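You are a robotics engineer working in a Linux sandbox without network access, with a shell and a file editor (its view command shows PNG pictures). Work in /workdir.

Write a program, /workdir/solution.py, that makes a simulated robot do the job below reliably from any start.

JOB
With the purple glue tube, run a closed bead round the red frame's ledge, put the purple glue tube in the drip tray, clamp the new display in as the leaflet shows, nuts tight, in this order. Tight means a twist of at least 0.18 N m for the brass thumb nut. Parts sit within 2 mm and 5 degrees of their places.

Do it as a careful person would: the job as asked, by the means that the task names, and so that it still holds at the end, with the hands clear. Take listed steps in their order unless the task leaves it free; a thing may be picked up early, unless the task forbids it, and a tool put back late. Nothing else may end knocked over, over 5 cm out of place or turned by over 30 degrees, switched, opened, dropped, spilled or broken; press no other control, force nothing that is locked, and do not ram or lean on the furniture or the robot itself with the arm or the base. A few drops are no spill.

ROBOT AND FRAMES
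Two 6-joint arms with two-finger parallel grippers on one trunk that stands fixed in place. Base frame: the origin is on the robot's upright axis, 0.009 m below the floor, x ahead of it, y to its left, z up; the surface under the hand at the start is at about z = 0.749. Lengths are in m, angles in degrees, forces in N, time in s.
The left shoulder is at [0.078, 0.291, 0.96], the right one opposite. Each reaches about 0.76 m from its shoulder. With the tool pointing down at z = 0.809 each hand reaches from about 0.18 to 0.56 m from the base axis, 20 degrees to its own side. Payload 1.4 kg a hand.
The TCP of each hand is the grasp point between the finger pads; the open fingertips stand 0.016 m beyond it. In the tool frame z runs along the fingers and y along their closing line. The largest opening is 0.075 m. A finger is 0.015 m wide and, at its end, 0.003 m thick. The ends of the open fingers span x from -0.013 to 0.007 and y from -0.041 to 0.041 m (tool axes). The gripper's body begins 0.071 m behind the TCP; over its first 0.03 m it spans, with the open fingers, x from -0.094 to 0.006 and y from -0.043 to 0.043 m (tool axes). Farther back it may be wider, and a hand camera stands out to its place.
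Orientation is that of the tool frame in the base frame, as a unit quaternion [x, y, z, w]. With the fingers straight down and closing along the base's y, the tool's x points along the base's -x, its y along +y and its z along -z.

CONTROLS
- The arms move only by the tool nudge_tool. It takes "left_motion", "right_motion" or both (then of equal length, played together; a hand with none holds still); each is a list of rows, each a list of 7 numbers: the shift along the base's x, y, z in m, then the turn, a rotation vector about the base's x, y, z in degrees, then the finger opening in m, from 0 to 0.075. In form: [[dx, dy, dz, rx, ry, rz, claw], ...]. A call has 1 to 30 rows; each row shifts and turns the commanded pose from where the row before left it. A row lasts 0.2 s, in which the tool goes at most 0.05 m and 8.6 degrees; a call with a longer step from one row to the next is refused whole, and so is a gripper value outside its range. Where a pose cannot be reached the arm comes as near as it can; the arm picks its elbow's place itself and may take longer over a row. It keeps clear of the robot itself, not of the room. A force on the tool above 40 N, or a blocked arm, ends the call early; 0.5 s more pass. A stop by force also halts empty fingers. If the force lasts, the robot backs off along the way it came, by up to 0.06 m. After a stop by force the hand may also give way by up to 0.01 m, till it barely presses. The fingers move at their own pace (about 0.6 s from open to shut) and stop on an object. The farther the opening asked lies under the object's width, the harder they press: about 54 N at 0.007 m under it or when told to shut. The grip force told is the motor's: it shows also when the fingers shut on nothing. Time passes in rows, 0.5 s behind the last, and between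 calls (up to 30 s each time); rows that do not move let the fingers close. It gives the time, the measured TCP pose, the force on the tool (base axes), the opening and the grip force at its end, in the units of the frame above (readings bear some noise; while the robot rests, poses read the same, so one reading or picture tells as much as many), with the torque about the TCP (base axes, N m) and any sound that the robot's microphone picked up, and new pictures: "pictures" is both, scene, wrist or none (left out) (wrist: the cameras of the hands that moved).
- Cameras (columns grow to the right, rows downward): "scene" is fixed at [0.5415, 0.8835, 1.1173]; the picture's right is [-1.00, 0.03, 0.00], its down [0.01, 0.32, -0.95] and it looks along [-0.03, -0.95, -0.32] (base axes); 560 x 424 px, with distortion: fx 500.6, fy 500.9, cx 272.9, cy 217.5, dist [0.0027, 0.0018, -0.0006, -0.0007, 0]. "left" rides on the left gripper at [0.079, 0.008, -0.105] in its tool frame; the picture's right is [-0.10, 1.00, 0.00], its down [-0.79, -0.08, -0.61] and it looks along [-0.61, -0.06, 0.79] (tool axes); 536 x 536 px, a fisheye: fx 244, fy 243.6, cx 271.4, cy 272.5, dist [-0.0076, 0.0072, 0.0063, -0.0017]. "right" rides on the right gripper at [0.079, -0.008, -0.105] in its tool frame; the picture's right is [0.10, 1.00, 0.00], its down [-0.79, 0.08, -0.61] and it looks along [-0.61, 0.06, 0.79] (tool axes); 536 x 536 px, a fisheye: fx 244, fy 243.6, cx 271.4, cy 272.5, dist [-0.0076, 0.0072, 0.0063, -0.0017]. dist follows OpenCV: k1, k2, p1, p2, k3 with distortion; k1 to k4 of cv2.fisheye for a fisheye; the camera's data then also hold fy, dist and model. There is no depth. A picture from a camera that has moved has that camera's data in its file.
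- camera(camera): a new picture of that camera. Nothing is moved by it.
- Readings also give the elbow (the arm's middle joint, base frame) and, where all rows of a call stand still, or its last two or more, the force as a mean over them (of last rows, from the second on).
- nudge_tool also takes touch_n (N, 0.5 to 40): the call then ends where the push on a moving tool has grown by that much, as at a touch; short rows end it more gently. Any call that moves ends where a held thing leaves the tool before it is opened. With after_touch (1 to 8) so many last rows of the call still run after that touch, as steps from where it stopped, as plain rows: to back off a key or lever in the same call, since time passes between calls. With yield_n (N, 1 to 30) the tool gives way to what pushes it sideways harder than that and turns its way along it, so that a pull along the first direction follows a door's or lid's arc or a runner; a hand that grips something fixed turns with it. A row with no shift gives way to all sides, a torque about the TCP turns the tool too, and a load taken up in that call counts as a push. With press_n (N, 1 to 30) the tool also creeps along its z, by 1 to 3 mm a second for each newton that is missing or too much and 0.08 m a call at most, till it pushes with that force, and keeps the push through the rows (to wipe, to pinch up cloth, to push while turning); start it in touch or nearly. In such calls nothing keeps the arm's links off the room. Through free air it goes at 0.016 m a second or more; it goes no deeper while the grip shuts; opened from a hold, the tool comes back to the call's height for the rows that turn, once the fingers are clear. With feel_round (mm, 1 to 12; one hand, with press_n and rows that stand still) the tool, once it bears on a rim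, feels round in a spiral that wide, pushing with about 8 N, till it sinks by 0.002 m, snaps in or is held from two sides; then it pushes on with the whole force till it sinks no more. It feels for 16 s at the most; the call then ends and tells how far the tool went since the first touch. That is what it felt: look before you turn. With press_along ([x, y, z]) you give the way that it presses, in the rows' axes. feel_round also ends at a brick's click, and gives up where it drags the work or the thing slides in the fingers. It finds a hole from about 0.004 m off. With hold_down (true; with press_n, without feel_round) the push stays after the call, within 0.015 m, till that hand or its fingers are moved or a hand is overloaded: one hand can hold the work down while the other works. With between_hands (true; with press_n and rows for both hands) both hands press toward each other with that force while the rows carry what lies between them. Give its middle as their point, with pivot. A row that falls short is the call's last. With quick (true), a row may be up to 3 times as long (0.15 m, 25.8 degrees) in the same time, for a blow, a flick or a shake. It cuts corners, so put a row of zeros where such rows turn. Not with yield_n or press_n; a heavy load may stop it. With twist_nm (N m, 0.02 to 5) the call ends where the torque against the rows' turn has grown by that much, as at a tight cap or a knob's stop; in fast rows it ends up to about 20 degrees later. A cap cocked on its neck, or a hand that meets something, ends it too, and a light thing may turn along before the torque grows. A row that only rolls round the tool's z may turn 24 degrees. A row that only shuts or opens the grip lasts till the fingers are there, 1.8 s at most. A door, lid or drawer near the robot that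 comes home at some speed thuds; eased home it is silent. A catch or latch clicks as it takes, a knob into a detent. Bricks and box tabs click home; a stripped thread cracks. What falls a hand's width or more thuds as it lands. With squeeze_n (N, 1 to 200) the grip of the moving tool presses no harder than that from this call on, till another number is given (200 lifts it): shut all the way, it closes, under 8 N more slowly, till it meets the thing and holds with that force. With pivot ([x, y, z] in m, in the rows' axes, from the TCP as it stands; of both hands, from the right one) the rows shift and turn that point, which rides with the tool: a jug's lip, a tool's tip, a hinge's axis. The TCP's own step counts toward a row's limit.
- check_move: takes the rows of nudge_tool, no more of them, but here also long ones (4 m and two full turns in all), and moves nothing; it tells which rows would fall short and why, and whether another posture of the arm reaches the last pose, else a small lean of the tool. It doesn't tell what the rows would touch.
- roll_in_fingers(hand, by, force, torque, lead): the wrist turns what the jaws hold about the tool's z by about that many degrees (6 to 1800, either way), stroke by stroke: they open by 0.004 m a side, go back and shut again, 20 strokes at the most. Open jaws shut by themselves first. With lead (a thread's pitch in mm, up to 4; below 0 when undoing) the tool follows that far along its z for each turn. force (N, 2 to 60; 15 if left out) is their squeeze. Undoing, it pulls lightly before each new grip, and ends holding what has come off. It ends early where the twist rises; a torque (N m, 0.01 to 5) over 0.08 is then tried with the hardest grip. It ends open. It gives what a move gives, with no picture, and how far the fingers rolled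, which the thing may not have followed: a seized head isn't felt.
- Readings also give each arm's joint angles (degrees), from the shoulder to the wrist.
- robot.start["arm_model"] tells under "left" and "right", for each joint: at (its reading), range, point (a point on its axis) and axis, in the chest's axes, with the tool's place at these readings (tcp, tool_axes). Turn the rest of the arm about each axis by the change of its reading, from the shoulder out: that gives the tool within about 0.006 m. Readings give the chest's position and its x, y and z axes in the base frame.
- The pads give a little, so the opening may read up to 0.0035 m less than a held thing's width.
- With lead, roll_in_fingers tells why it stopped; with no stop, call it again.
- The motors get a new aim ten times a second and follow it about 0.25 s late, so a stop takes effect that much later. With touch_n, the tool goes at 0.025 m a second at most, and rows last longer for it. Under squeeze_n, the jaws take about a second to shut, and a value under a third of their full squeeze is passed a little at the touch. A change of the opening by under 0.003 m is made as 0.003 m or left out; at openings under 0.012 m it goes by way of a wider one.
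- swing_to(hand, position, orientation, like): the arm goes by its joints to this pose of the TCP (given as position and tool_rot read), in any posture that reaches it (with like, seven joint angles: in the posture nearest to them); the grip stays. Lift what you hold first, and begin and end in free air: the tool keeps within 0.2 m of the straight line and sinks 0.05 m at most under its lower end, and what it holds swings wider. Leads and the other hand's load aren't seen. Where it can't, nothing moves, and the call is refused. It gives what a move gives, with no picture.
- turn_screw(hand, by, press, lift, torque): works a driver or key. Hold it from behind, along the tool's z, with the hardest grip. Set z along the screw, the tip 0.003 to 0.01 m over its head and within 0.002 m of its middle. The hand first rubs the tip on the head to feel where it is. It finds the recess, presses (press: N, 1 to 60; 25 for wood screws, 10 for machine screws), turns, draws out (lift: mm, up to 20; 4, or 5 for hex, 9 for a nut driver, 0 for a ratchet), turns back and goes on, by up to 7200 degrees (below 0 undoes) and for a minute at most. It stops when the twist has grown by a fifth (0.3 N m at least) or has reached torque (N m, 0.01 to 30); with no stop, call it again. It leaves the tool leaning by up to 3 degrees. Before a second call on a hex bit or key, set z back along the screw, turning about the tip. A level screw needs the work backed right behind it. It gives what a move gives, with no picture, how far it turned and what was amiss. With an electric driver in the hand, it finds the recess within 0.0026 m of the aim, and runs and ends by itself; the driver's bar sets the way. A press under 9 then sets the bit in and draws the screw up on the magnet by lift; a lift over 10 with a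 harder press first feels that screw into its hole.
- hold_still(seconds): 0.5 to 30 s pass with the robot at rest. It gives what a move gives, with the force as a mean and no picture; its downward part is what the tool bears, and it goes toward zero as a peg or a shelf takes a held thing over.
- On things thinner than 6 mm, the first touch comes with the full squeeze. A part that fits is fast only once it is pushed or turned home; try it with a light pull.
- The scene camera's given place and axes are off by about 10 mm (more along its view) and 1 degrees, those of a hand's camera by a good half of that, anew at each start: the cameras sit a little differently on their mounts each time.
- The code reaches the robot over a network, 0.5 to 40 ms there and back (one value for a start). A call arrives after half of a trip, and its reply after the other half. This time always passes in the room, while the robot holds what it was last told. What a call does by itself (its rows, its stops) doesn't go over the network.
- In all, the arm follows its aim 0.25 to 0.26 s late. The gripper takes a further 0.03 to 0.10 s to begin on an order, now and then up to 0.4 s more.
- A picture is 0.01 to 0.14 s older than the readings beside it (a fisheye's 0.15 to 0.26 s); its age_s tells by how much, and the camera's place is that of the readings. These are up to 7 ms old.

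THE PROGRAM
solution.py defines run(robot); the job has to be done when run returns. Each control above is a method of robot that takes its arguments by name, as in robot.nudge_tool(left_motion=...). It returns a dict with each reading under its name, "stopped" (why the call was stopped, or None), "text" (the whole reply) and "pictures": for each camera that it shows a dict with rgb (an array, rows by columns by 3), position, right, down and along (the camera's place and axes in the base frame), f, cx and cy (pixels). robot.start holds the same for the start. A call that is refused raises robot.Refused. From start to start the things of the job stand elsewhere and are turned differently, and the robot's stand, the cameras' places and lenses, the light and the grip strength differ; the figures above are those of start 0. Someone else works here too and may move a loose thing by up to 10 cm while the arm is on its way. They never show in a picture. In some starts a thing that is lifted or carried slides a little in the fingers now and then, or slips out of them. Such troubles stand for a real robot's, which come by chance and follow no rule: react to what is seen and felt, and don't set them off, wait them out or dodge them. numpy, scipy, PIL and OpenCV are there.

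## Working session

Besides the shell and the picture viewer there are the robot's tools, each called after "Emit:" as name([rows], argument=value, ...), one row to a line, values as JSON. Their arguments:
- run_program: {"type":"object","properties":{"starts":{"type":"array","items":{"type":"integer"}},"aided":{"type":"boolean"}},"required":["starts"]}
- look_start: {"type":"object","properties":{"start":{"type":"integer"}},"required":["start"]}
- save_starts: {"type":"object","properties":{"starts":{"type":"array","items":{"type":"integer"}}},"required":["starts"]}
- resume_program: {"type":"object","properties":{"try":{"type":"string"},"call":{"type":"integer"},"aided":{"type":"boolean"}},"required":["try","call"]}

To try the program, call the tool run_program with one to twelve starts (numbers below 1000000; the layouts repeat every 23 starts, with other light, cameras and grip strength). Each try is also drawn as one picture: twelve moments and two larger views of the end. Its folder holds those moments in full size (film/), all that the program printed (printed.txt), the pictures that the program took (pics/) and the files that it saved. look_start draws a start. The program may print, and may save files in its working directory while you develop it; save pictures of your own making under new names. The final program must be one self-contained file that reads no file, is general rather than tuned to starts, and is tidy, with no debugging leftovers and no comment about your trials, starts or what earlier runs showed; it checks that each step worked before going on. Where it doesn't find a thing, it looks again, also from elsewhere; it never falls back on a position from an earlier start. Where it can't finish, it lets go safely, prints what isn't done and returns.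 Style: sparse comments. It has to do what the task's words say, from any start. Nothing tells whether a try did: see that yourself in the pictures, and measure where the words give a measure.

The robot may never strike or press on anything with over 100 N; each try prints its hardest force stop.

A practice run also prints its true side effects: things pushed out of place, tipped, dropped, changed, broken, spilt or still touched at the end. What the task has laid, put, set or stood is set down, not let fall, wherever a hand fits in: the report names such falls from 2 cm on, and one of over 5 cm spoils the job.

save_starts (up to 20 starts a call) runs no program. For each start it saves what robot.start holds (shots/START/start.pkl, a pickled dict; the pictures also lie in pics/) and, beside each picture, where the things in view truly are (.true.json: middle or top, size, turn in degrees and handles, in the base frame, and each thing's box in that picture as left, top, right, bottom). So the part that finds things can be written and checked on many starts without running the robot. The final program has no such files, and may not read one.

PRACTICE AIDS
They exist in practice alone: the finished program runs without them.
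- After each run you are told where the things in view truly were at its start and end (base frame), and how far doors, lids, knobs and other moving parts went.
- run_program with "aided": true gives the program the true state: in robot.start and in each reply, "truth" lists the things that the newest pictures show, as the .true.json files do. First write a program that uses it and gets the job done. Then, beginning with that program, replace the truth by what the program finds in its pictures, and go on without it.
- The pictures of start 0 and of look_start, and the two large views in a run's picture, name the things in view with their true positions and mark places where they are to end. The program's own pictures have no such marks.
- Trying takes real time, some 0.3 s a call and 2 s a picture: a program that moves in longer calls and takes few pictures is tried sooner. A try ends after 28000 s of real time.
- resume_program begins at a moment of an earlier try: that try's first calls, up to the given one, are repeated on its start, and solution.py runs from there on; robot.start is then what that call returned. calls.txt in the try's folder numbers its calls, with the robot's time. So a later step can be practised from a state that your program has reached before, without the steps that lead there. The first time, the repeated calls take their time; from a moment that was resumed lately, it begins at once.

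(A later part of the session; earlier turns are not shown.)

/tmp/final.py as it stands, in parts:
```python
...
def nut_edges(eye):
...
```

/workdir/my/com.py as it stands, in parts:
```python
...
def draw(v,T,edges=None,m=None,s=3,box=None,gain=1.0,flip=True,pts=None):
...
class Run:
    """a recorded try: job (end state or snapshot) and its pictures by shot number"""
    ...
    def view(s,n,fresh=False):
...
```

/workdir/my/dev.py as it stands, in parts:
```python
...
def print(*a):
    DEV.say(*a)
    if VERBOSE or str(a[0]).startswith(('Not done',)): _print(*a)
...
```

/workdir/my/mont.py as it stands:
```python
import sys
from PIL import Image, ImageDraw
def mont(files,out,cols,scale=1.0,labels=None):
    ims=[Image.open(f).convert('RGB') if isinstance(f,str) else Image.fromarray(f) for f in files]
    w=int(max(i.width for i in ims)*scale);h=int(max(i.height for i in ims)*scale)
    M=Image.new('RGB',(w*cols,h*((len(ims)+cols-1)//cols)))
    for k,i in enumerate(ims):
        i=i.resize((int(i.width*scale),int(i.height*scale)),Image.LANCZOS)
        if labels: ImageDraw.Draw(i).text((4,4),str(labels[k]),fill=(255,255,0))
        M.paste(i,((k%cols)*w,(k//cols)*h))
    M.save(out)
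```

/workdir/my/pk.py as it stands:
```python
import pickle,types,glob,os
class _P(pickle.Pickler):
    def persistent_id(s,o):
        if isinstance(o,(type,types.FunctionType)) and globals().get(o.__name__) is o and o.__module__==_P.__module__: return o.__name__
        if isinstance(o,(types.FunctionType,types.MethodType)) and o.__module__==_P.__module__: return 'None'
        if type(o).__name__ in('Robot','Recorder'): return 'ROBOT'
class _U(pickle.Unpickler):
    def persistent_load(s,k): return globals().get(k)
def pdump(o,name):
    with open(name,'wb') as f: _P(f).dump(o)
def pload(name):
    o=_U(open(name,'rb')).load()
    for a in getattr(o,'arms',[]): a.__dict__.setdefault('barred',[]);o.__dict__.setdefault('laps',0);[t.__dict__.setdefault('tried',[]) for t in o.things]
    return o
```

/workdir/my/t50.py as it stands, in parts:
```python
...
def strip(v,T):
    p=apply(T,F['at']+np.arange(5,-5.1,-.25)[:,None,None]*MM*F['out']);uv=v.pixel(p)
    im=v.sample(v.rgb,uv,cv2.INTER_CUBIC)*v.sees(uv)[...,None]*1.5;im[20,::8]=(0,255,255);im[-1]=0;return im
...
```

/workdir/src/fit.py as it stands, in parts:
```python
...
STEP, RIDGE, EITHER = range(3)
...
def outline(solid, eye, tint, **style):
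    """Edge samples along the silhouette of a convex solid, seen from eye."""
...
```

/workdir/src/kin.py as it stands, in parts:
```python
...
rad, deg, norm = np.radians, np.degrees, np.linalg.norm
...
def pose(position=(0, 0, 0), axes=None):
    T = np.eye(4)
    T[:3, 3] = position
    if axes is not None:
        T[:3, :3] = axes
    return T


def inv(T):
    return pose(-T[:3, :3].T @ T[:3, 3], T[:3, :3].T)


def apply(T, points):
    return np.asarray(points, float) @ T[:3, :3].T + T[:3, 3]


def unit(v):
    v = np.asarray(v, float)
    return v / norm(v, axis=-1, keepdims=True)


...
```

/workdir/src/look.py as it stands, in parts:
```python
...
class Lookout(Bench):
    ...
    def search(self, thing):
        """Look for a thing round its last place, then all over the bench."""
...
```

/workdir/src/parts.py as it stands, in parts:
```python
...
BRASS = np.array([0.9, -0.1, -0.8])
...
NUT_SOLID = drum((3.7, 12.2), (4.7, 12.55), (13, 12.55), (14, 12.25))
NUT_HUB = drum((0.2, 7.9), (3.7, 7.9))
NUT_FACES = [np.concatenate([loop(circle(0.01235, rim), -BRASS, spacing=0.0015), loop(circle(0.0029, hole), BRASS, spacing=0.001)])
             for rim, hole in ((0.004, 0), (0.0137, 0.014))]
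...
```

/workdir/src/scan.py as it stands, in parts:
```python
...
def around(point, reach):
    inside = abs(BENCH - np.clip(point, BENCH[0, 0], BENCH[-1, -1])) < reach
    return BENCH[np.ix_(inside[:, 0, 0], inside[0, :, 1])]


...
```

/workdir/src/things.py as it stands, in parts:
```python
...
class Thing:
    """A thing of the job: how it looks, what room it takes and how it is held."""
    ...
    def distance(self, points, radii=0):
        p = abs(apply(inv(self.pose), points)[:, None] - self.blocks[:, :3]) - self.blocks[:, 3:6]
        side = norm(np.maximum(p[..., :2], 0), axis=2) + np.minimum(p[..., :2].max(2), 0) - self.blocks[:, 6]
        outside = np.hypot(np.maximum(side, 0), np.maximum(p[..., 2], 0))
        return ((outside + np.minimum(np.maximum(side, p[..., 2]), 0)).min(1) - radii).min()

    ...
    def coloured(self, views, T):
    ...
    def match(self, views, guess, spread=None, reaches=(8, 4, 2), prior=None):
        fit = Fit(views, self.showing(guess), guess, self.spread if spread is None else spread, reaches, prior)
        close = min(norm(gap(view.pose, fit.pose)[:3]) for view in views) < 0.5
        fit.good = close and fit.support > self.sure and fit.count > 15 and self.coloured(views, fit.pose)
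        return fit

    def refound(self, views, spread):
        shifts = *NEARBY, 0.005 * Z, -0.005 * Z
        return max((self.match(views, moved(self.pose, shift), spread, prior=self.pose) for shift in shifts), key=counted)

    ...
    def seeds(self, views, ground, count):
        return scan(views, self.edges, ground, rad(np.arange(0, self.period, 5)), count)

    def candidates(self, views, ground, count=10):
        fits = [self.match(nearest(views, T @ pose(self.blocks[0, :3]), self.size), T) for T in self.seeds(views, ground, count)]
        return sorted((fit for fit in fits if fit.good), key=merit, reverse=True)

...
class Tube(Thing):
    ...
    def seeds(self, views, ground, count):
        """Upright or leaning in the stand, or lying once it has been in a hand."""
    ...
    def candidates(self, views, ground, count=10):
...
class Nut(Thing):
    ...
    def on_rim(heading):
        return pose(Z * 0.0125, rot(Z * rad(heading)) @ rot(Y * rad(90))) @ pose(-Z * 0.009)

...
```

View /workdir/my/m0.png

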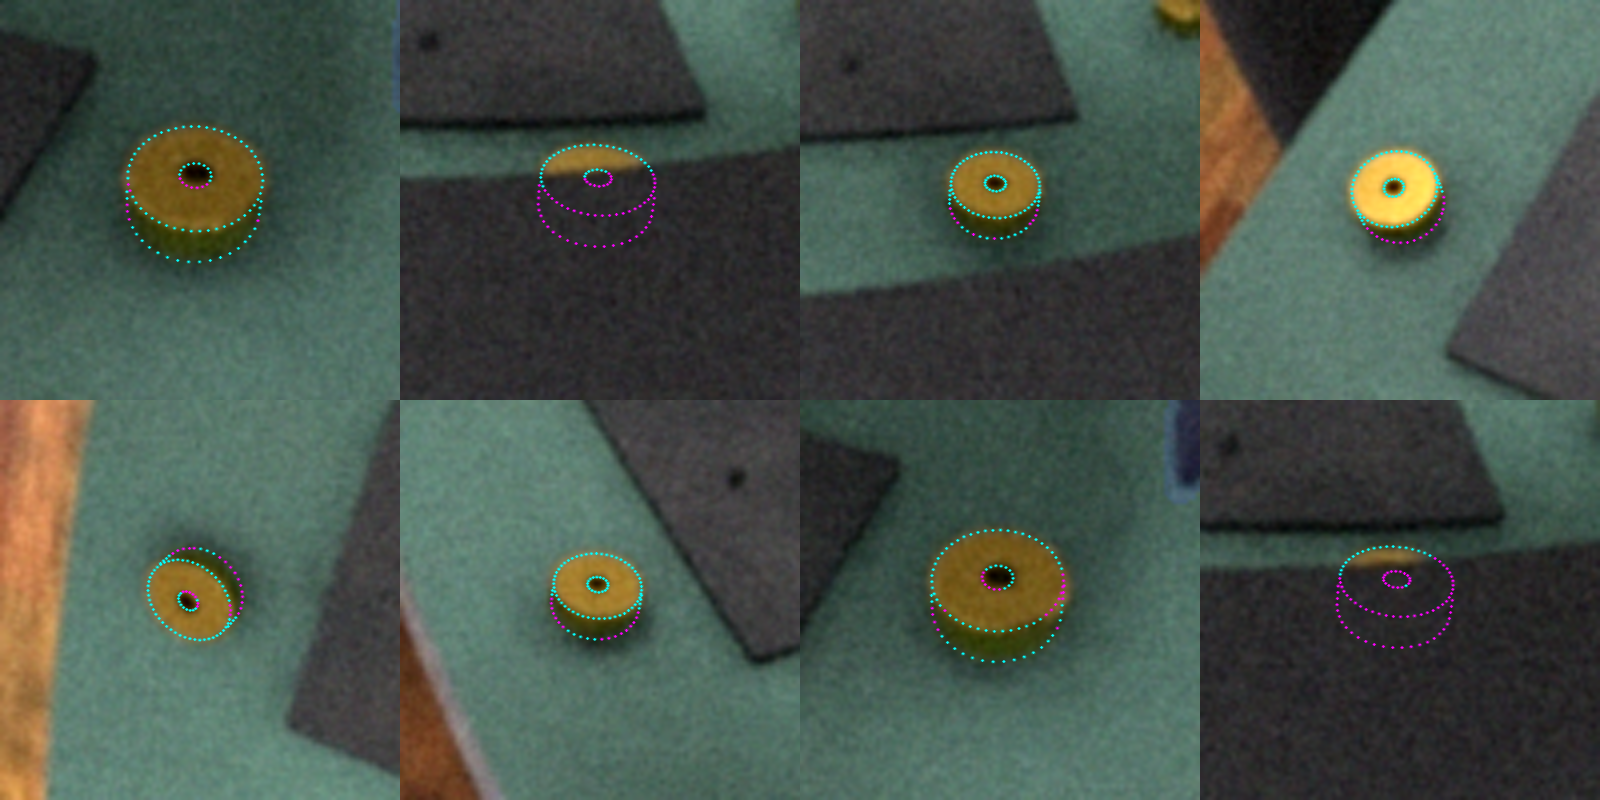

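```bash
cd /workdir && cat > my/n2.py <<'E'
import sys; sys.path.insert(0,'my')
from com import *
r=Run('073_start1002');job=r.job;ims=[]
p=apply(job.press.pose@inv(job.true),[0.239,-0.159,0.747]);print(p,job.table)
V=[r.view(n) for n in (310,311,312,313)]
nut=Nut();nut.home=np.eye(4);nut.hand=job.arms[1]
for h in (0,.012,.024,.036):
    g=around(p,.18)+Z*(job.table+h)
    S=Thing.seeds(nut,V,g,10);print(h,np.round([norm(T[:2,3]-p[:2])*1000 for T in S]))
F=[nut.match(V,pose([*p[:2],job.table])@nut.on_rim(a)) for a in range(0,360,15)];f=max(F,key=merit);print(f.count,f.support,f.good,nut.coloured(V,f.pose),np.round(nut.shares,2),f.pose[:3,2])
for v in V: ims.append(draw(v,inv(v.pose)@f.pose,nut.edges,s=5,box=80,gain=1.5))
for n in (349,350):
    v=r.view(n);b=[t for t in job.nuts if t.pose[0,3]>.6][0];ims.append(draw(v,inv(v.pose)@b.pose,nut.edges,s=2,box=200,gain=1.2))
for n in (310,313): ims.append(cv2.resize(draw(r.view(n),inv(r.view(n).pose),pts=np.linspace([.167,-.43,.86],[.167,.43,.86],80),s=1,gain=1.5),(400,400)))
cv2.imwrite('my/m0.png',np.vstack([np.hstack(ims[:4]),np.hstack(ims[4:])])[...,::-1])
E
python my/n2.py
```

```text
[ 0.25 -0.16  0.76] 0.7435395842719608
0 [168.   2.  70. 161. 104.  84. 146.  91.  83. 170.]
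0.012 [166.   5. 165.  70. 159. 105.  91.  87.  17. 229.]
0.024 [168. 161.  20.  15.  23.  64. 102.  94.  91. 157.]
0.036 [169. 158.  21.  25.  36.  64.  98.  92. 114. 207.]
167 0.40240963855421685 False True [0.73 0.88 1.23 1.06 1.26 1.26 0.98 0.97 0.95 0.93 1.04 1.09 1.02 0.97 1.04 1.   0.13 0.09 0.15 0.09 0.12 0.13 0.13 0.1  0.92 0.86 0.94 1.13 0.95 0.9  0.68 0.87] [ 0.8  -0.6  -0.07]
```

View /workdir/my/m0.png

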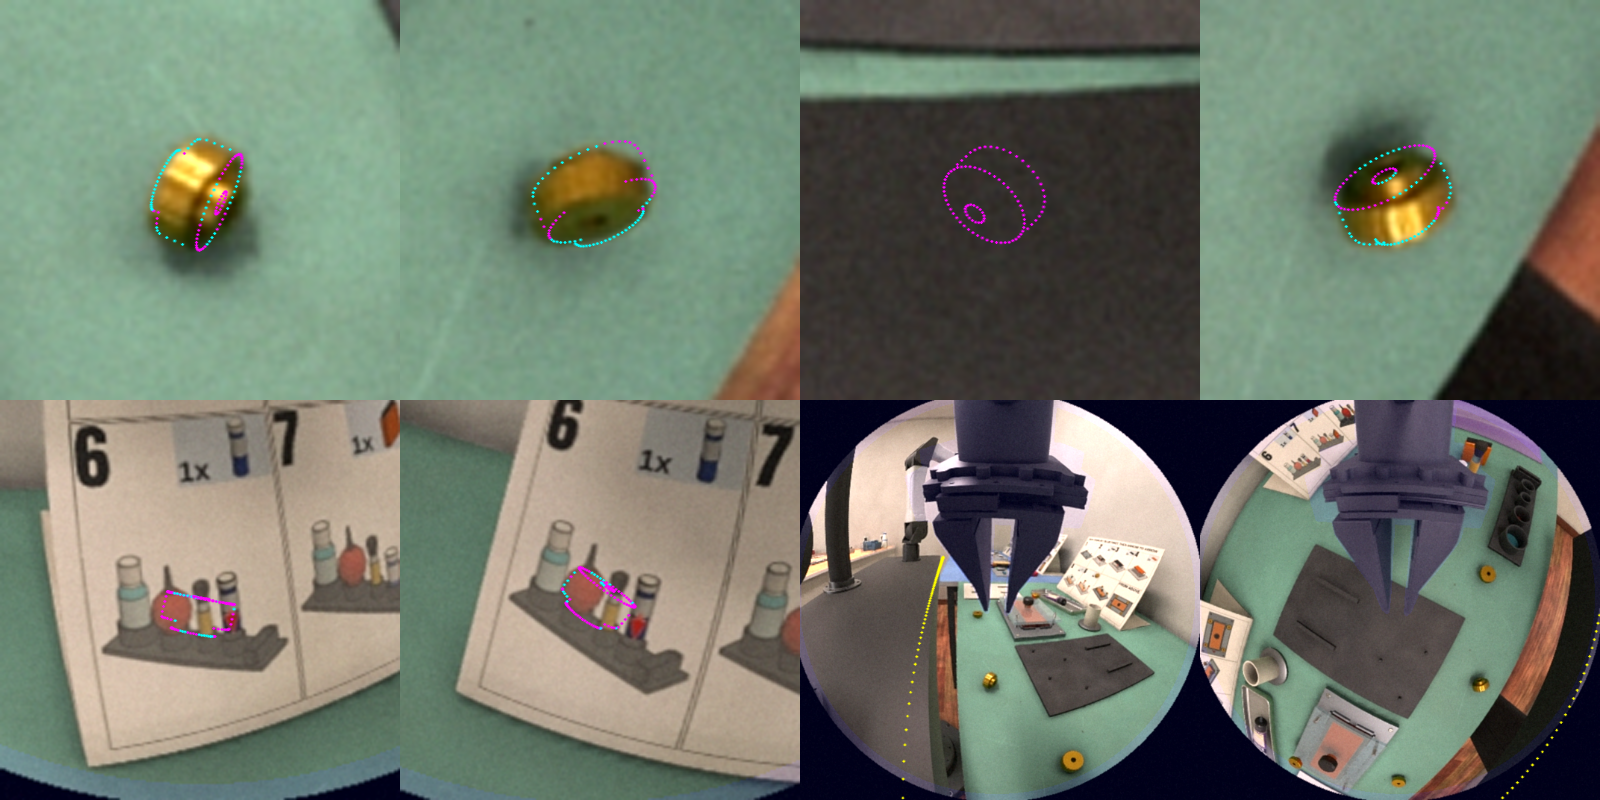

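```bash
cd /workdir && grep -l "spot thumb nut" runs/0[45]*/detail.txt | while read f; do grep -H "spot thumb nut" $f | grep -v "\[1[0-9]\]" | python -c "
import sys,re
for l in sys.stdin:
    a=[float(x) for x in re.search(r'at \[([^\]]*)\]',l)[1].split()]
    if abs(a[3])+abs(a[4])>40: print(l.split('/')[1],l.split(':')[1][:32],a,l.split('ERR')[-1].strip() if 'ERR' in l else '')
"; done | head -30; ls runs | sed 's/_.*//' | uniq | tr '\n' ' '
```

```text
043_start15 [464] spot thumb nut 281 0.43 Tr [80.9, 7.0, -5.0, 24.6, 17.8, 4.7] [0.  0.5 6. ]
043_start20 [427] spot thumb nut 265 0.69 Tr [-46.3, -169.0, 2.1, -6.0, 176.7, -16.2] [-0.9  1.3 -0.8]
044_start46 [348] spot thumb nut 115 0.43 Tr [74.1, 75.0, 24.7, 107.5, 21.4, -122.9] [18.3  5.9 -5.4]
044_start64 [305] spot thumb nut 125 0.43 Tr [-129.8, -39.2, 5.1, -45.8, 51.4, 79.2] [-1.5 -6.4 12.3]
044_start64 [327] spot thumb nut 337 0.56 Tr [306.3, -416.0, 45.5, 32.0, 44.7, -71.6] [356.1 -48.2  53.8]
044_start68 [312] spot thumb nut 275 0.98 Tr [-128.1, -70.6, 9.2, -6.0, 179.2, 0.2] [-0.  -3.5  6.2]
044_start68 [318] spot thumb nut 228 0.68 Tr [-128.7, -67.6, 0.9, -5.9, 176.2, 9.1] [-0.3  0.2 -2.1]
047_start81 [340] spot thumb nut 184 0.63 Tr [116.6, -217.5, 8.9, -11.2, 177.5, 6.9] [-1.3 -1.7  0.9]
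047_start81 [350] spot thumb nut 244 0.63 Tr [131.5, -218.4, 8.8, -11.1, 175.4, 7.0] [-0.5 -0.4  0.8]
052_start94 [328] spot thumb nut 189 0.65 Tr [124.9, -24.4, 5.5, 70.2, 86.9, -50.4] [ 2.  -0.1  1.6]
003 004 005 006 007 008 009 010 011 012 013 014 015 016 017 018 019 020 021 022 023 024 025 026 027 028 029 030 031 032 033 034 035 036 037 038 039 040 041 042 043 044 045 046 047 048 049 050 051 052 053 054 055 056 057 058 059 060 061 062 063 064 065 066 073 
```

```bash
cd /workdir && grep -v "anchor\|stroke" runs/052_start94/detail.txt | awk '/^\[32[4-9]\]|^\[33[0-9]\]/' | cut -c1-170 | head -16; grep -v "anchor\|stroke" runs/044_start64/detail.txt | awk '/^\[30[1-9]\]|^\[31[0-9]\]/' | cut -c1-170 | head -12; cat > my/n3.py <<'E'
import sys; sys.path.insert(0,'my')
from com import *
def sil(eye):
    wall,hub=outline(np.r_[NUT_SOLID,NUT_HUB],eye,-BRASS,spacing=.0015),None
    steep=unit(eye-.009*Z)[2];face=NUT_FACES[int(steep>0)].copy();face['kind']=EITHER
    return np.concatenate([wall,face[::2] if abs(steep)>.25 else face[:0]])
def both(eye):
    b=nut_edges(eye);p=b.copy();p['kind']=EITHER;return np.concatenate([b,p])
ims=[]
for name,ns,at in (('073_start1002',(310,311,313),None),('052_start94',(325,326,327,328),None),('044_start64',(302,303,304,305),None)):
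    r=Run(name);job=r.job;V=[r.view(n) for n in ns]
    tr=[t for v in V for t in v.truth or [] if 'nut' in t['name'] and 40<abs(t.get('tilt',0))<140]
    if not tr: print(name,'no truth',[(t['centre'],t.get('tilt')) for t in V[0].truth or [] if 'nut' in t['name']]);continue
    p=apply(job.press.pose@inv(job.true),tr[0]['centre']);print(name,tr[0]['tilt'],tr[0]['yaw'])
    V=[v for v in V if job.trunk.distance(np.linspace(v.pose[:3,3],p,30))>.005];print(len(V))
    for lab,E in (('old',nut_edges),('both',both),('sil',sil)):
        nut=Nut();nut.home=np.eye(4);nut.showing=lambda T:E if abs(T[2,2])<.7 else nut_edges;nut.sure=0
        F=[f for h in (0,.012,.024) for f in nut.candidates(V,around(p,.06)+Z*(job.table+h),3)];F.sort(key=merit,reverse=True);f=F[0]
        other=[g for g in F if g.pose[:3,2]@f.pose[:3,2]<.5][0]
        print(' ',lab,f.count,'%.2f'%f.support,f.pose[:3,2],(apply(f.pose,Z*.007)-p)*1000,'rival %.2f'%other.support,other.pose[:3,2],end=' single')
        nut.pose=f.pose
        for v in V:
            g=nut.refound([v],(4,4,1,5.3,5.3,.01));print(' %.2f'%g.support,end='')
            if lab=='sil': ims.append(draw(v,inv(v.pose)@g.pose,E,s=4,box=80,gain=1.5))
        print()
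ims+=[ims[0]*0]*(-len(ims)%5)
cv2.imwrite('my/m0.png',np.vstack([np.hstack(ims[k:k+5]) for k in range(0,len(ims),5)])[...,::-1])
E
python my/n3.py
```

```text
[324] WEAK right 415 0.45 [ 1.4 -0.8 -0.9]
[324] refit thumb nut 25 0.13 False d [ 8.6 -3.2 -8.7 -0.   0.3  0. ] at [ 58.6  62.8  20.3  -0.2   0.3 -45. ] col [87. 94.] ERR [-65.9  93.6  25.3]
[324] Setback: the thumb nut is not where it was.
[328] spot thumb nut 189 0.65 True d [0. 0. 0. 0. 0. 0.] at [124.9 -24.4   5.5  70.2  86.9 -50.4] col [82. 92.] ERR [ 2.  -0.1  1.6]
[328] Setback: no hand can get at the thumb nut.
[328] Setback: no hand can get at the thumb nut.
[328] Setback: no hand can get at the thumb nut.
[328] Setback: no hand can get at the thumb nut.
[328] Setback: no hand can get at the thumb nut.
[328] Setback: no hand can get at the thumb nut.
[328] == step 6 thumb nut 1 onto its stud False 1856.0 cpu 209
[328] Not done: thumb nut 1 onto its stud
[301] refit thumb nut 25 0.26 False d [-0.6 -9.  -0.2  0.1  0.1 -0.1] at [ -23.6 -147.9    4.5    0.1    0.1    7.4] col [79. 80.] ERR [-1.9  0.2  9.5]
[301] Setback: the thumb nut is not where it was.
[305] spot thumb nut 125 0.43 True d [0. 0. 0. 0. 0. 0.] at [-129.8  -39.2    5.1  -45.8   51.4   79.2] col [21. 67.] ERR [-1.5 -6.4 12.3]
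[305] choose thumb nut left cost 1.3 q [ -38.   40.   30.  -10.  -22. -102.]
[306] refit thumb nut 26 0.37 False d [  3.9   1.6  -3.8   0.7   6.3 -12.2] at [-126.2  -37.1    1.3  -35.2   59.5   71.4] col [21. 67.] ERR [ 3.8 -4.6  8.3]
[306] Setback: the thumb nut is not where it was.
[310] spot thumb nut 276 0.99 True d [ 0.   0.   0.  -1.5 -0.8 -0. ] at [ -27.  -151.5    5.4   -1.5   -0.9    7.5] col [ 7. 11.] ERR [-5.5 -3.2 10.4]
[310] choose thumb nut right cost 2.9 q [17. 29. 30.  6. -6. 14.]
[311] refit thumb nut 18 0.19 False d [-1.2  2.  -0.1 -1.4 -4.4 -0. ] at [ -28.4 -149.6    5.4   -1.1   -4.5    7.6] col [ 7. 11.] ERR [-7.4 -1.5 10.3]
[311] Setback: the thumb nut is not where it was.
073_start1002 90 -140.0
3
  old 168 0.53 [ 0.8  -0.6  -0.07] [0.02 0.21 0.78] rival 0.48 [-0.62  0.78 -0.03] single 0.49 0.63 0.51
  both 390 0.67 [-0.66  0.75 -0.01] [ 2.37 -1.03 -0.46] rival 0.57 [ 0.77 -0.63 -0.08] single 0.70 0.76 0.69
  sil 198 0.65 [-0.67  0.74 -0.02] [ 2.18 -0.93 -0.24] rival 0.60 [ 0.76 -0.64 -0.1 ] single 0.77 0.94 0.75
052_start94 90 -120.0
4
  old 189 0.65 [ 0.24 -0.93 -0.28] [ 1.96 -0.05  1.57] rival 0.63 [-0.52  0.8   0.31] single 0.86 0.63 0.70 0.71
  both 389 0.65 [-0.46  0.81  0.36] [ 5.08 -4.02 -1.25] rival 0.64 [ 0.49 -0.79 -0.38] single 0.74 0.70 0.69 0.77
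  sil 252 0.67 [ 0.91 -0.39  0.11] [ 2.14 -0.92 -1.25] rival 0.65 [-0.92  0.38 -0.11] single 0.87 0.90 0.95 0.71Traceback (most recent call last):
  File "/workdir/my/n3.py", line 11, in <module>
    r=Run(name);job=r.job;V=[r.view(n) for n in ns]
  File "/workdir/my/com.py", line 168, in __init__
    s.dir=glob.glob(f'/workdir/runs/{name}')[0];s.job=pload(f'{s.dir}/end.pkl');s.looks={}
                                                      ~~~~~^^^^^^^^^^^^^^^^^^^^
  File "<string>", line 12, in pload
FileNotFoundError: [Errno 2] No such file or directory: '/workdir/runs/044_start64/end.pkl'
```

```bash
cd /workdir && ls src my old | head -100 && cat src/plan.py src/look.py
```

```text
my:
aa.py
ab.py
ac.py
ad.py
bd.py
call.sh
ch.py
col.py
com.py
d.sh
dev.py
ds.py
e.sh
e1.py
e10.py
e11.py
e12.py
e13.py
e14.py
e15.py
e16.py
e17.py
e18.py
e19.py
e2.py
e20.py
e21.py
e3.py
e4.py
e5.py
e6.py
e7.py
e8.py
e9.py
ebase.py
ed.py
ex.npy
ex.py
fake.py
final.py
fp.py
fv.py
gl.py
gm.py
gp.py
gq.py
gq2.py
gr.py
grip.pkl
gw.py
gz.py
hook1.py
j0.py
kin.py
lay.py
lg.py
lg2.py
m0.png
m1.png
mk.sh
mont.py
mt.py
mt_new.txt
mt_old.txt
mtc.py
n1.py
n2.py
n3.py
np.py
p1.py
p2.py
p26.6.py
p27.2.py
p3.py
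p4.py
pk.py
pl.py
plot.py
pm.py
pm2.py
rb.py
rim.py
rim2.py
s.sh
sb.sh
sm.sh
smoke.py
st.py
stub.py
sw.py
t1.py
t10.py
t11.py
t12.py
t13.py
t14.py
t15.py
t16.py
t17.py


# --------------------------------------------------------- keeping in the clear

def studded(solids, spacing):
    """Points about that far apart on the edges and across the faces of convex solids."""
    points = []
    for solid in solids:
        a, b = solid[ConvexHull(solid).simplices[:, [[0, 1], [1, 2], [2, 0]]].reshape(-1, 2).T]
        points.append(np.linspace(a, b, 25).reshape(-1, 3))
    points = np.concatenate([*solids, *points])
    return points[np.unique(np.round(points / spacing), axis=0, return_index=True)[1]]


@functools.cache
def hand_points(opening):
    solids = gripper_solids(opening) + [np.r_[np.eye(3), -np.eye(3)] * 0.018 + [0.088, 0, -0.117]]
    fine = studded(solids, 0.005)
    return np.r_[studded(solids, 0.018), fine[fine[:, 2] > -0.036]]


def balls(arm, q):
    """The arm as spheres: rows of centre and radius."""
    (shoulder, elbow, crook, wrist, motor, knuckle), T = arm.chain.links(q)
    hand = apply(T, np.array([[-44, 0, -125], [-44, 0, -75], [-15, 0, -30], [0, 0, 0], [35, 0, -117], [88, 0, -117]]) * MM)
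    centres = np.r_[np.linspace(shoulder, elbow, 4), np.linspace(crook, wrist, 4), [motor, knuckle], hand]
    return np.c_[centres, np.array([55, 50, 50, 55, 45, 45, 45, 50, 50, 50, 40, 62, 45, 30, 15, 22]) * MM]


def apart(a, b):
    return (cdist(a[:, :3], b[:, :3]) - a[:, 3:] - b[:, 3]).min()


class Trunk(Thing):
    blocks = blocks((0, 0, 167, 430, 0, 790, 860), (0, 0, 30, 30, 30, 0, 1600), *((62, y, 63, 63, 63, 800, 1000) for y in (300, -300)))

    def clearance(self, arm, q):
        """How far a posture keeps from the trunk, and from postures that proved too near it."""
        hand = balls(arm, q)[7:]
        return min([self.distance(hand[:, :3], hand[:, 3]), *(0.1 * abs(q - barred).max() for barred in arm.barred)])


def strain(q):
    """Cost of a posture: a stretched elbow is hard to steer finely, and joints need room to their stops."""
    return (max(0, -deg(q[2]) - 25) / 20) ** 2 + 4 * np.exp(-deg(np.minimum(q - Chain.LOW, Chain.HIGH - q)) / 4).sum()


def afresh(target, eyes, steep):
    """Rates lines of sight: unlike those from the given eyes, and about so steep."""
    before = unit(np.reshape(eyes, (-1, 3)) - target)
    return lambda back: 3 * max((before @ back) ** 2, default=0) + ((deg(math.asin(back[2])) - steep) / 20) ** 2 + 20 * max(0, 0.42 - back[2])


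class Bench:
    """The two arms, what is known of the things, and safe ways among them."""

    def __init__(self, robot):
        self.arms = [Arm(robot, side) for side in ("left", "right")]
        self.trunk = Trunk(np.eye(4))
        self.press, self.tray, self.stand = Press(), Tray(), Stand()
        self.tube, self.display, self.pad, self.plate = Tube(), Display(), Pad(), Plate()
        self.nuts = [Nut() for _ in STUDS]
        self.things = [self.press, self.stand, self.tube, self.tray, self.display, self.pad, self.plate, *self.nuts]
        self.table = 0.74
        self.floor = self.table + 0.175
        self.ground, self.posts = None, np.zeros((0, 3))

    def other(self, arm):
        return self.arms[arm is self.arms[0]]

    def room(self, points, *ignored):
        """The least distance from the points to the things on the bench."""
        low, high = points.min(0) - 0.17, points.max(0) + 0.17
        near = [thing for thing in self.things if not thing.lost and thing not in ignored
                and ((low < thing.centre) & (thing.centre < high)).all()]
        return min([0.04, *(thing.distance(points) for thing in near)])

    def cost(self, arm, T, opening, *ignored):
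        """How awkward a working pose is; infinite where the hand cannot be."""
        q = arm.solve(T)
        if q is None or (clearance := self.trunk.clearance(arm, q)) < 0.003:
            return np.inf
        points = apply(T, hand_points(opening))
        room = self.room(points, *ignored)
        tips = hand_points(opening)[:, 2] > 0
        if room < 0 or points[tips, 2].min() < self.table - 0.005:
            return np.inf
        room = min(room, points[~tips, 2].min() - self.table)
        crowd = (cdist(self.posts[:, :2], points[points[:, 2] < self.table + 0.13, :2]) < 0.025).any(0).sum()
        cramp = (0.006 / (abs(room) + 0.002)) ** 2 + max(0, 2.5 - clearance / 0.015) ** 2 + min(3, crowd / 20)
        return strain(q) + cramp if room > 0 else np.inf

    def bulk(self, arm):
        load = [apply(arm.load.hold, studded(arm.load.solids, 0.012))] if arm.load else []
        return np.concatenate([hand_points(round(arm.opening, 2)), *load])

    def leeway(self, arm, q, bulk):
        """Room to spare in a posture: to the things, the table, whatever may stand at its ends, the trunk and the other arm."""
        points, other = apply(arm.place(q), bulk), self.other(arm)
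        aside = 0 if self.press.lost else abs(apply(inv(self.press.pose), points)[:, 1])
        fringe = self.table + np.clip(1.8 * (aside - 0.37), 0, 0.12)
        return np.array([self.room(points, arm.load), points[:, 2].min() - self.floor, (points[:, 2] - fringe).min(),
                         self.trunk.clearance(arm, q), apart(balls(arm, q), balls(other, other.q)) - 0.02])

    def route(self, arm, goal):
        """The lowest way to a posture that keeps clear: up, across and down, if need be farther out from the trunk."""
        bulk, ends = self.bulk(arm), [arm.tool, arm.place(goal)]
        wanted = np.array([self.leeway(arm, q, bulk) for q in (arm.q, goal)]) - 0.003
        best = -np.inf, None

        def raised(T, level, radius):
            rise, inward = max(0, level - T[2, 3]), (arm.chain.foot - T[:3, 3]) * [1, 1, 0]
            T = moved(T, -unit(inward) * max(0, radius - norm(inward)))
            options = (arm.solve(moved(T, rise * (Z + pull * unit(inward)))) for pull in (0, 0.3, 0.6, 1))
            return min((q for q in options if q is not None), default=None,
                       key=lambda q: max(strain(q), 2) + 500 * max(0, 0.02 - self.trunk.clearance(arm, q)))

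        levels = min(T[2, 3] for T in ends) + np.array([0, 12, 25, 37, 50, 65, 80, 120, 170, 230]) * MM
        for radius, level in itertools.product((0, 0.3), levels):
            stops = [arm.q, *(raised(T, level, radius) for T in ends if radius or level > T[2, 3] + 0.005), goal]
            if any(q is None for q in stops):
                continue
            path = np.concatenate([np.linspace(a, b, 2 + int(abs(b - a).max() / rad(2.5))) for a, b in zip(stops, stops[1:])])
            places = np.array([arm.place(q)[:3, 3] for q in path])
            needed = np.minimum(0.018, wanted + 0.3 * cdist(places, places[[0, -1]])[..., None]).min(1)
            spare = (([self.leeway(arm, q, bulk) for q in path] - needed) * [1, 1, 0.08, 1, 1]).min()
            self.why = getattr(self, "why", [])[-9:] + [([self.leeway(arm, q, bulk) for q in path] - needed).min(0) * 1000] if "WHY" in globals() else []  #DEV
            if spare > best[0] + 0.002 or spare >= 0:
                best = spare, stops[1:]
            if spare >= 0:
                break
        return best

    def travel(self, arm, T):
        goal, other = arm.reach(T), self.other(arm)
        spare, stops = self.route(arm, goal)
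        if (spare < 0 or apart(balls(arm, goal), balls(other, other.q)) < 0.03) and not other.load and not self.parked(other):
            self.run(other, self.route(other, other.reach(self.berth(other))))
            spare, stops = self.route(arm, goal)
        self.run(arm, (spare, stops))

    def run(self, arm, route):
        spare, stops = route
        spare < 0 and print(f"   route {arm.side} spare {spare * 1000:.0f}", *np.round(self.why))  #DEV
        if spare < -0.012:
            raise Setback(f"no clear way for the {arm.side} arm")
        if arm.calls > 20:
            arm.rejoin()
        arm.local = arm.local * math.exp(-abs(stops[-1] - arm.q).max() / rad(30))
        for q in stops:
            arm.trace([q], speed=0.5 if arm.load else 0.9)
            if arm.tool[2, 3] < self.table + (0.3 if arm.load else 0.15):
                arm.catch_up(q)

    def berth(self, arm, azimuth=35, radius=0.25, tilt=10):
        azimuth = rad(azimuth) * np.sign(arm.chain.foot[1])
        return pose(arm.chain.foot + rot(Z * azimuth) @ [radius, 0, 0.04], facing(azimuth, rad(tilt)))

    def parked(self, arm):
        return norm(gap(arm.tool, self.berth(arm))[:3]) < 0.04

    def park(self, arm):
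        if not self.parked(arm):
            self.travel(arm, self.berth(arm))

    def rise(self, arm, height, speed=0.04):
        """Go straight up, or as straight as the arm's reach allows."""
        inward = unit((arm.chain.foot - arm.tool[:3, 3]) * [1, 1, 0])
        goals = [moved(arm.tool, height * (Z + pull * inward)) for pull in (0, 0.15, 0.4, 1)]
        path = next(([q for q in map(arm.solve, line(arm.tool, T, 0.2 * speed)) if q is not None]
                     for T in goals if arm.solve(T) is not None), None)
        path = path or [arm.q - (JOINTS == 1) * height / 0.45]
        arm.trace(path, free=False)
        arm.catch_up(path[-1])

    def vantage(self, arm, target, shown, distance, dislike, coming=()):
        """Bring a hand's camera to where it has a clear view of the target, from the side least disliked."""
        other, bulk, options = self.other(arm), self.bulk(arm), []
        lens = arm.lens.without(np.eye(4), gripper_solids(arm.opening if arm.load else arm.claw))
        for turn, tilt in itertools.product(range(-100, 101, 20), range(-32, 81, 16)):
            axes = facing(arm.bearing(target) + rad(turn), rad(tilt))
            for low, aside in [*itertools.product((-2, 13), (0, 24, -24)), (26, 0), (38, 0)]:
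                back = -axes @ rot(X * rad(aside)) @ rot(-Y * rad(low)) @ Z
                rating = dislike(back) + abs(aside) / 100
                for scale in (1, 1.2, 1.45, 1.8, 2.3):
                    T = pose(target + back * distance * scale - axes @ arm.mount[:3, 3], axes)
                    q = arm.solve(T)
                    if q is not None:
                        seen = lens.sees(lens.pixel(apply(inv(T), [target, *shown])))
                        effort = strain(q) / 3 + abs(q - arm.q).max() / 4
                        options.append((rating + effort + 2 * scale - 8 * seen.mean() - 8 * seen[0], q, T))
        screen = apply(other.tool, hand_points(round(other.opening, 2)))
        busy = np.concatenate([balls(other, q) for q in (other.q, *coming)])
        for _, q, T in sorted(options, key=first):
            sight = np.linspace(apply(T, arm.mount[:3, 3]), target, 30)[:-4]
            if (apart(balls(arm, q), busy) > 0.05 and self.leeway(arm, q, bulk).min() > 0.025 and cdist(sight, screen).min() > 0.014
                    and apart(np.c_[sight, np.zeros(len(sight))], balls(other, other.q)[:11]) > 0.01
                    and self.room(sight, self.tube, other.load) > 0.002):
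                route = self.route(arm, q)
                if route[0] >= 0:
                    return self.run(arm, route)
        raise Setback(f"the {arm.side} camera finds no place to look from")


# ------------------------------------------------------------ finding things

class Lookout(Bench):
    """Finds the things and keeps both arms calibrated on the press."""

    SURVEY = [(20, 0.25, 10), (15, 0.47, 25), (-12, 0.5, 30), (-40, 0.48, 25), (-55, 0.3, 5), (-15, 0.25, 5)]

    def __init__(self, robot):
        super().__init__(robot)
        self.frame = np.eye(4)
        self.fitted = []
        self.surveys = 0

    def look(self, arm):
        other = self.other(arm)
        joints = balls(other, other.q)[[4, 7, 8, 10], :3]
        cube = box(*[(-0.035, 0.035)] * 3)
        view = arm.look()
        nearer = np.sign(view.within(other.tool).pose[1, 3])
        view = view.without(other.tool, gripper_solids(other.opening, [nearer] if other.load in self.nuts else (1, -1)))
        return view.without(np.eye(4), [np.r_[a + cube, b + cube] for a, b in zip(joints, joints[1:])])

    def unloaded(self, view):
        for thing in filter(None, (arm.load for arm in self.arms)):
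            view = view.without(thing.pose, thing.solids)
        return view

    def survey(self, arm):
        """Pictures of the whole bench, from somewhat different places each time."""
        views, swerve = [], self.surveys // 2 % 3 * np.array([-8, 0.02, 4])
        self.surveys += 1
        for place in self.SURVEY + swerve:
            if arm.solve(self.berth(arm, *place)) is not None:
                self.travel(arm, self.berth(arm, *place))
                views.append(self.unloaded(self.look(arm)))
        return views

    def glances(self, arm, target, radius, count, eyes=()):
        views, shown = [], target + circle(radius, count=8)
        for _ in range(count):
            self.vantage(arm, target, shown, 0.15 + radius, afresh(target, [*eyes, *(view.pose[:3, 3] for view in views)], 50))
            views.append(self.unloaded(self.look(arm)))
        return views

    def watch(self, arm, target, distance, steep, coming=()):
        """Have the other hand's camera look on."""
        eye, shown = apply(arm.tool, arm.mount[:3, 3]), apply(self.press.pose, BASE_EDGES["at"][::15])
        fresh = afresh(target, eye, steep)

        def past_fingers(back):
            return 2 * fresh(back) + 8 * (unit(back * [1, 1, 0.2]) @ arm.tool[:3, 1]) ** 12

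        self.vantage(self.other(arm), target, shown, distance, past_fingers if arm.load in self.nuts else fresh, coming)

    def take_stock(self):
        for arm in self.arms:
            self.park(arm)
        everything = []
        for arm in self.arms:
            views = self.survey(arm)
            self.calibrate(arm, views)
            views += self.glances(arm, self.press.centre, 0.1, 3)
            self.calibrate(arm, views[-3:])
            self.park(arm)
            for view in views:
                view.pose = arm.place(view.q) @ arm.mount
            everything += views
        for thing in self.things[1:]:
            self.spot(thing, everything, BENCH, [thing.rest])
        self.ground = Ground(everything, self.table, self.press.centre)
        self.posts = self.ground.posts
        for thing in (self.display, self.pad, self.tray, self.stand):
            if not thing.lost:
                self.posts = self.posts[norm(self.posts - thing.centre, axis=1) > 0.15]
        for thing in (self.tube, self.tray):
            if thing.lost:
                self.search(thing)
        self.floor = self.table + 0.006

    def calibrate(self, arm, views):
        seen = [(view, fits[0]) for view in views if (fits := self.press.candidates([view], BENCH + Z * (self.table - TABLE_Z), 2))]
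        seen = [(view, fit) for view, fit in seen if fit.count > 150]
        if self.press.lost and seen:
            T = max((fit for _, fit in seen), key=counted).pose
            self.press.pose, self.press.lost = level(T), False
            self.table = T[2, 3] + TABLE_Z
        arm.sightings += [sighting(view, fit, 0.0005, rad(0.08)) for view, fit in seen]
        if not arm.sightings:
            raise Setback("the press with the red frame is not in sight")
        arm.calibrate(self.press.pose)

    def spot(self, thing, views, region, heights):
        rivals = [other for other in self.things if type(other) is type(thing) and other is not thing and not other.lost]
        fits = [fit for height in heights for fit in thing.candidates(views, region + Z * (self.table + height))
                if all(norm(gap(fit.pose, other.pose, Z * 0.007)[:3]) > 0.014 for other in rivals)
                and (thing.rigid or self.press.distance(apply(fit.pose, [Z * 0.03, Z * 0.08])) > 0.005)]
        if fits:
            thing.pose, thing.lost = thing.upright(max(fits, key=merit).pose), False
            DEV.tell(self, "spot", thing, max(fits, key=merit))  #DEV
        return bool(fits)

    def search(self, thing):
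        """Look for a thing round its last place, then all over the bench."""
        heights = (0, 0.012, 0.024, 0.036) if thing.hand else (0, 0.012)
        free = [arm for arm in self.arms if not arm.load]
        if thing.pose is not None:
            target = np.r_[thing.centre[:2], self.table + 0.03]
            arm = min(self.arms, key=lambda arm: norm(target - arm.chain.foot) + 0.2 * (arm not in free))
            with contextlib.suppress(Setback):
                if self.other(arm) in free:
                    self.park(self.other(arm))
                if self.spot(thing, self.glances(arm, target, 0.12, 4), around(target, 0.18), heights):
                    return
        if not self.spot(thing, [view for arm in free for view in self.survey(arm)], BENCH, heights):
            raise Setback(f"the {thing.name} is not in sight")

    def refit(self, thing, views, spread=None):
        fit = thing.refound(views, spread)
        DEV.tell(self, "refit", thing, fit)  #DEV
        if not fit.good:
            thing.lost = True
            raise Setback(f"the {thing.name} is not where it was")
        thing.pose = thing.upright(fit.pose)

    def marks(self, eye):
        """The edges of the press as it now looks."""
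        parts = [BASE_EDGES]
        if self.plate not in self.fitted:
            parts.append(shifted(RIM if self.fitted else FRAME_EDGES, self.frame))
        for thing in self.fitted[1:]:
            T = inv(self.press.pose) @ thing.pose
            parts.append(shifted(thing.edges(apply(inv(T), eye)), T))
        parts += [stud_edges(eye, stud) for k, stud in enumerate(STUDS) if all(nut.stud != k for nut in self.nuts)]
        return np.concatenate(parts)

    def find_marks(self, view):
        fits = []
        for thing in self.things:
            if thing.hand and not thing.lost and thing not in self.fitted:
                view = view.without(thing.pose, [KNOB, *SHEET_SIDES] if thing is self.plate else thing.solids)
        for shifts, spread, reaches, enough in (([0], 1, (6, 3, 2), 0.75), (NEARBY, 1, (10, 6, 3, 2), 0.5), (3 * NEARBY, 2.5, (16, 10, 6, 3, 2), 0)):
            fits += [Fit([view], self.marks, moved(self.press.pose, shift), np.repeat([5, 1], 3) * spread, reaches, self.press.pose)
                     for shift in shifts]
            if max(fits, key=counted).support > enough:
                break
        return max(fits, key=counted)

    def anchor(self, arm):
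        """A picture whose camera pose, and with it the hand's, is set right by the press."""
        view = self.look(arm)
        fit = self.find_marks(view)
        before = arm.tool  #DEV
        view.anchored = fit.count * fit.support > (28 if fit.support > 0.45 else 75)
        if view.anchored:
            if fit.support > 0.65 and fit.count > 150 and all(abs(q - arm.q).max() > rad(15) for q, _, _ in arm.sightings):
                arm.sightings.append(sighting(view, fit, 0.0005, rad(0.08)))
                arm.calibrate(self.press.pose)
            arm.pin(sighting(view, fit), self.press.pose)
            view.pose = arm.tool @ arm.mount
        DEV.say(f"{'anchor' if fit.support > 0.55 else 'WEAK'} {arm.side} {fit.count} {fit.support:.2f}", gap(before, arm.tool)[:3] / MM); arm.log[-1] += (view.pose,)  #DEV
        return view

    def follow_frame(self, views):
        """The frame lies loose between its guides."""
        views = [self.unloaded(view) for view in views]
        fit = Fit(views, RIM if self.fitted else FRAME_EDGES, self.press.pose @ self.frame, (0.7, 0.7, 0.01, 0.01, 0.01, 0.4), (4, 2))
        if fit.support > 0.6 and fit.count > 30:
            self.frame = inv(self.press.pose) @ fit.pose
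        DEV.say(f"frame {fit.count} {fit.support:.2f}", gap(np.eye(4), self.frame)[[0, 1, 5]] * [1000, 1000, 57.3])  #DEV

    def measure(self, arm):
        """See with both cameras how the held thing sits in the hand."""
        thing = arm.load
        views = [self.anchor(self.other(arm)), self.anchor(arm)]
        if not any(view.anchored for view in views):
            raise Setback("the press cannot be made out")
        fit = thing.track([view.within(arm.tool) for view in views])
        told = copy.copy(fit); told.pose = arm.tool @ fit.pose; DEV.tell(self, f"measure{len(thing.seen)}", thing, told, arm.tool @ thing.hold)  #DEV
        if fit.support < thing.sure * (0.65 if thing.rigid else 1) or fit.count < 15:
            raise Setback(f"the {thing.name} cannot be made out in the hand")
        thing.pose, thing.hold = arm.tool @ fit.pose, fit.pose
        if not self.fitted:
            self.follow_frame(views)
        return views
```

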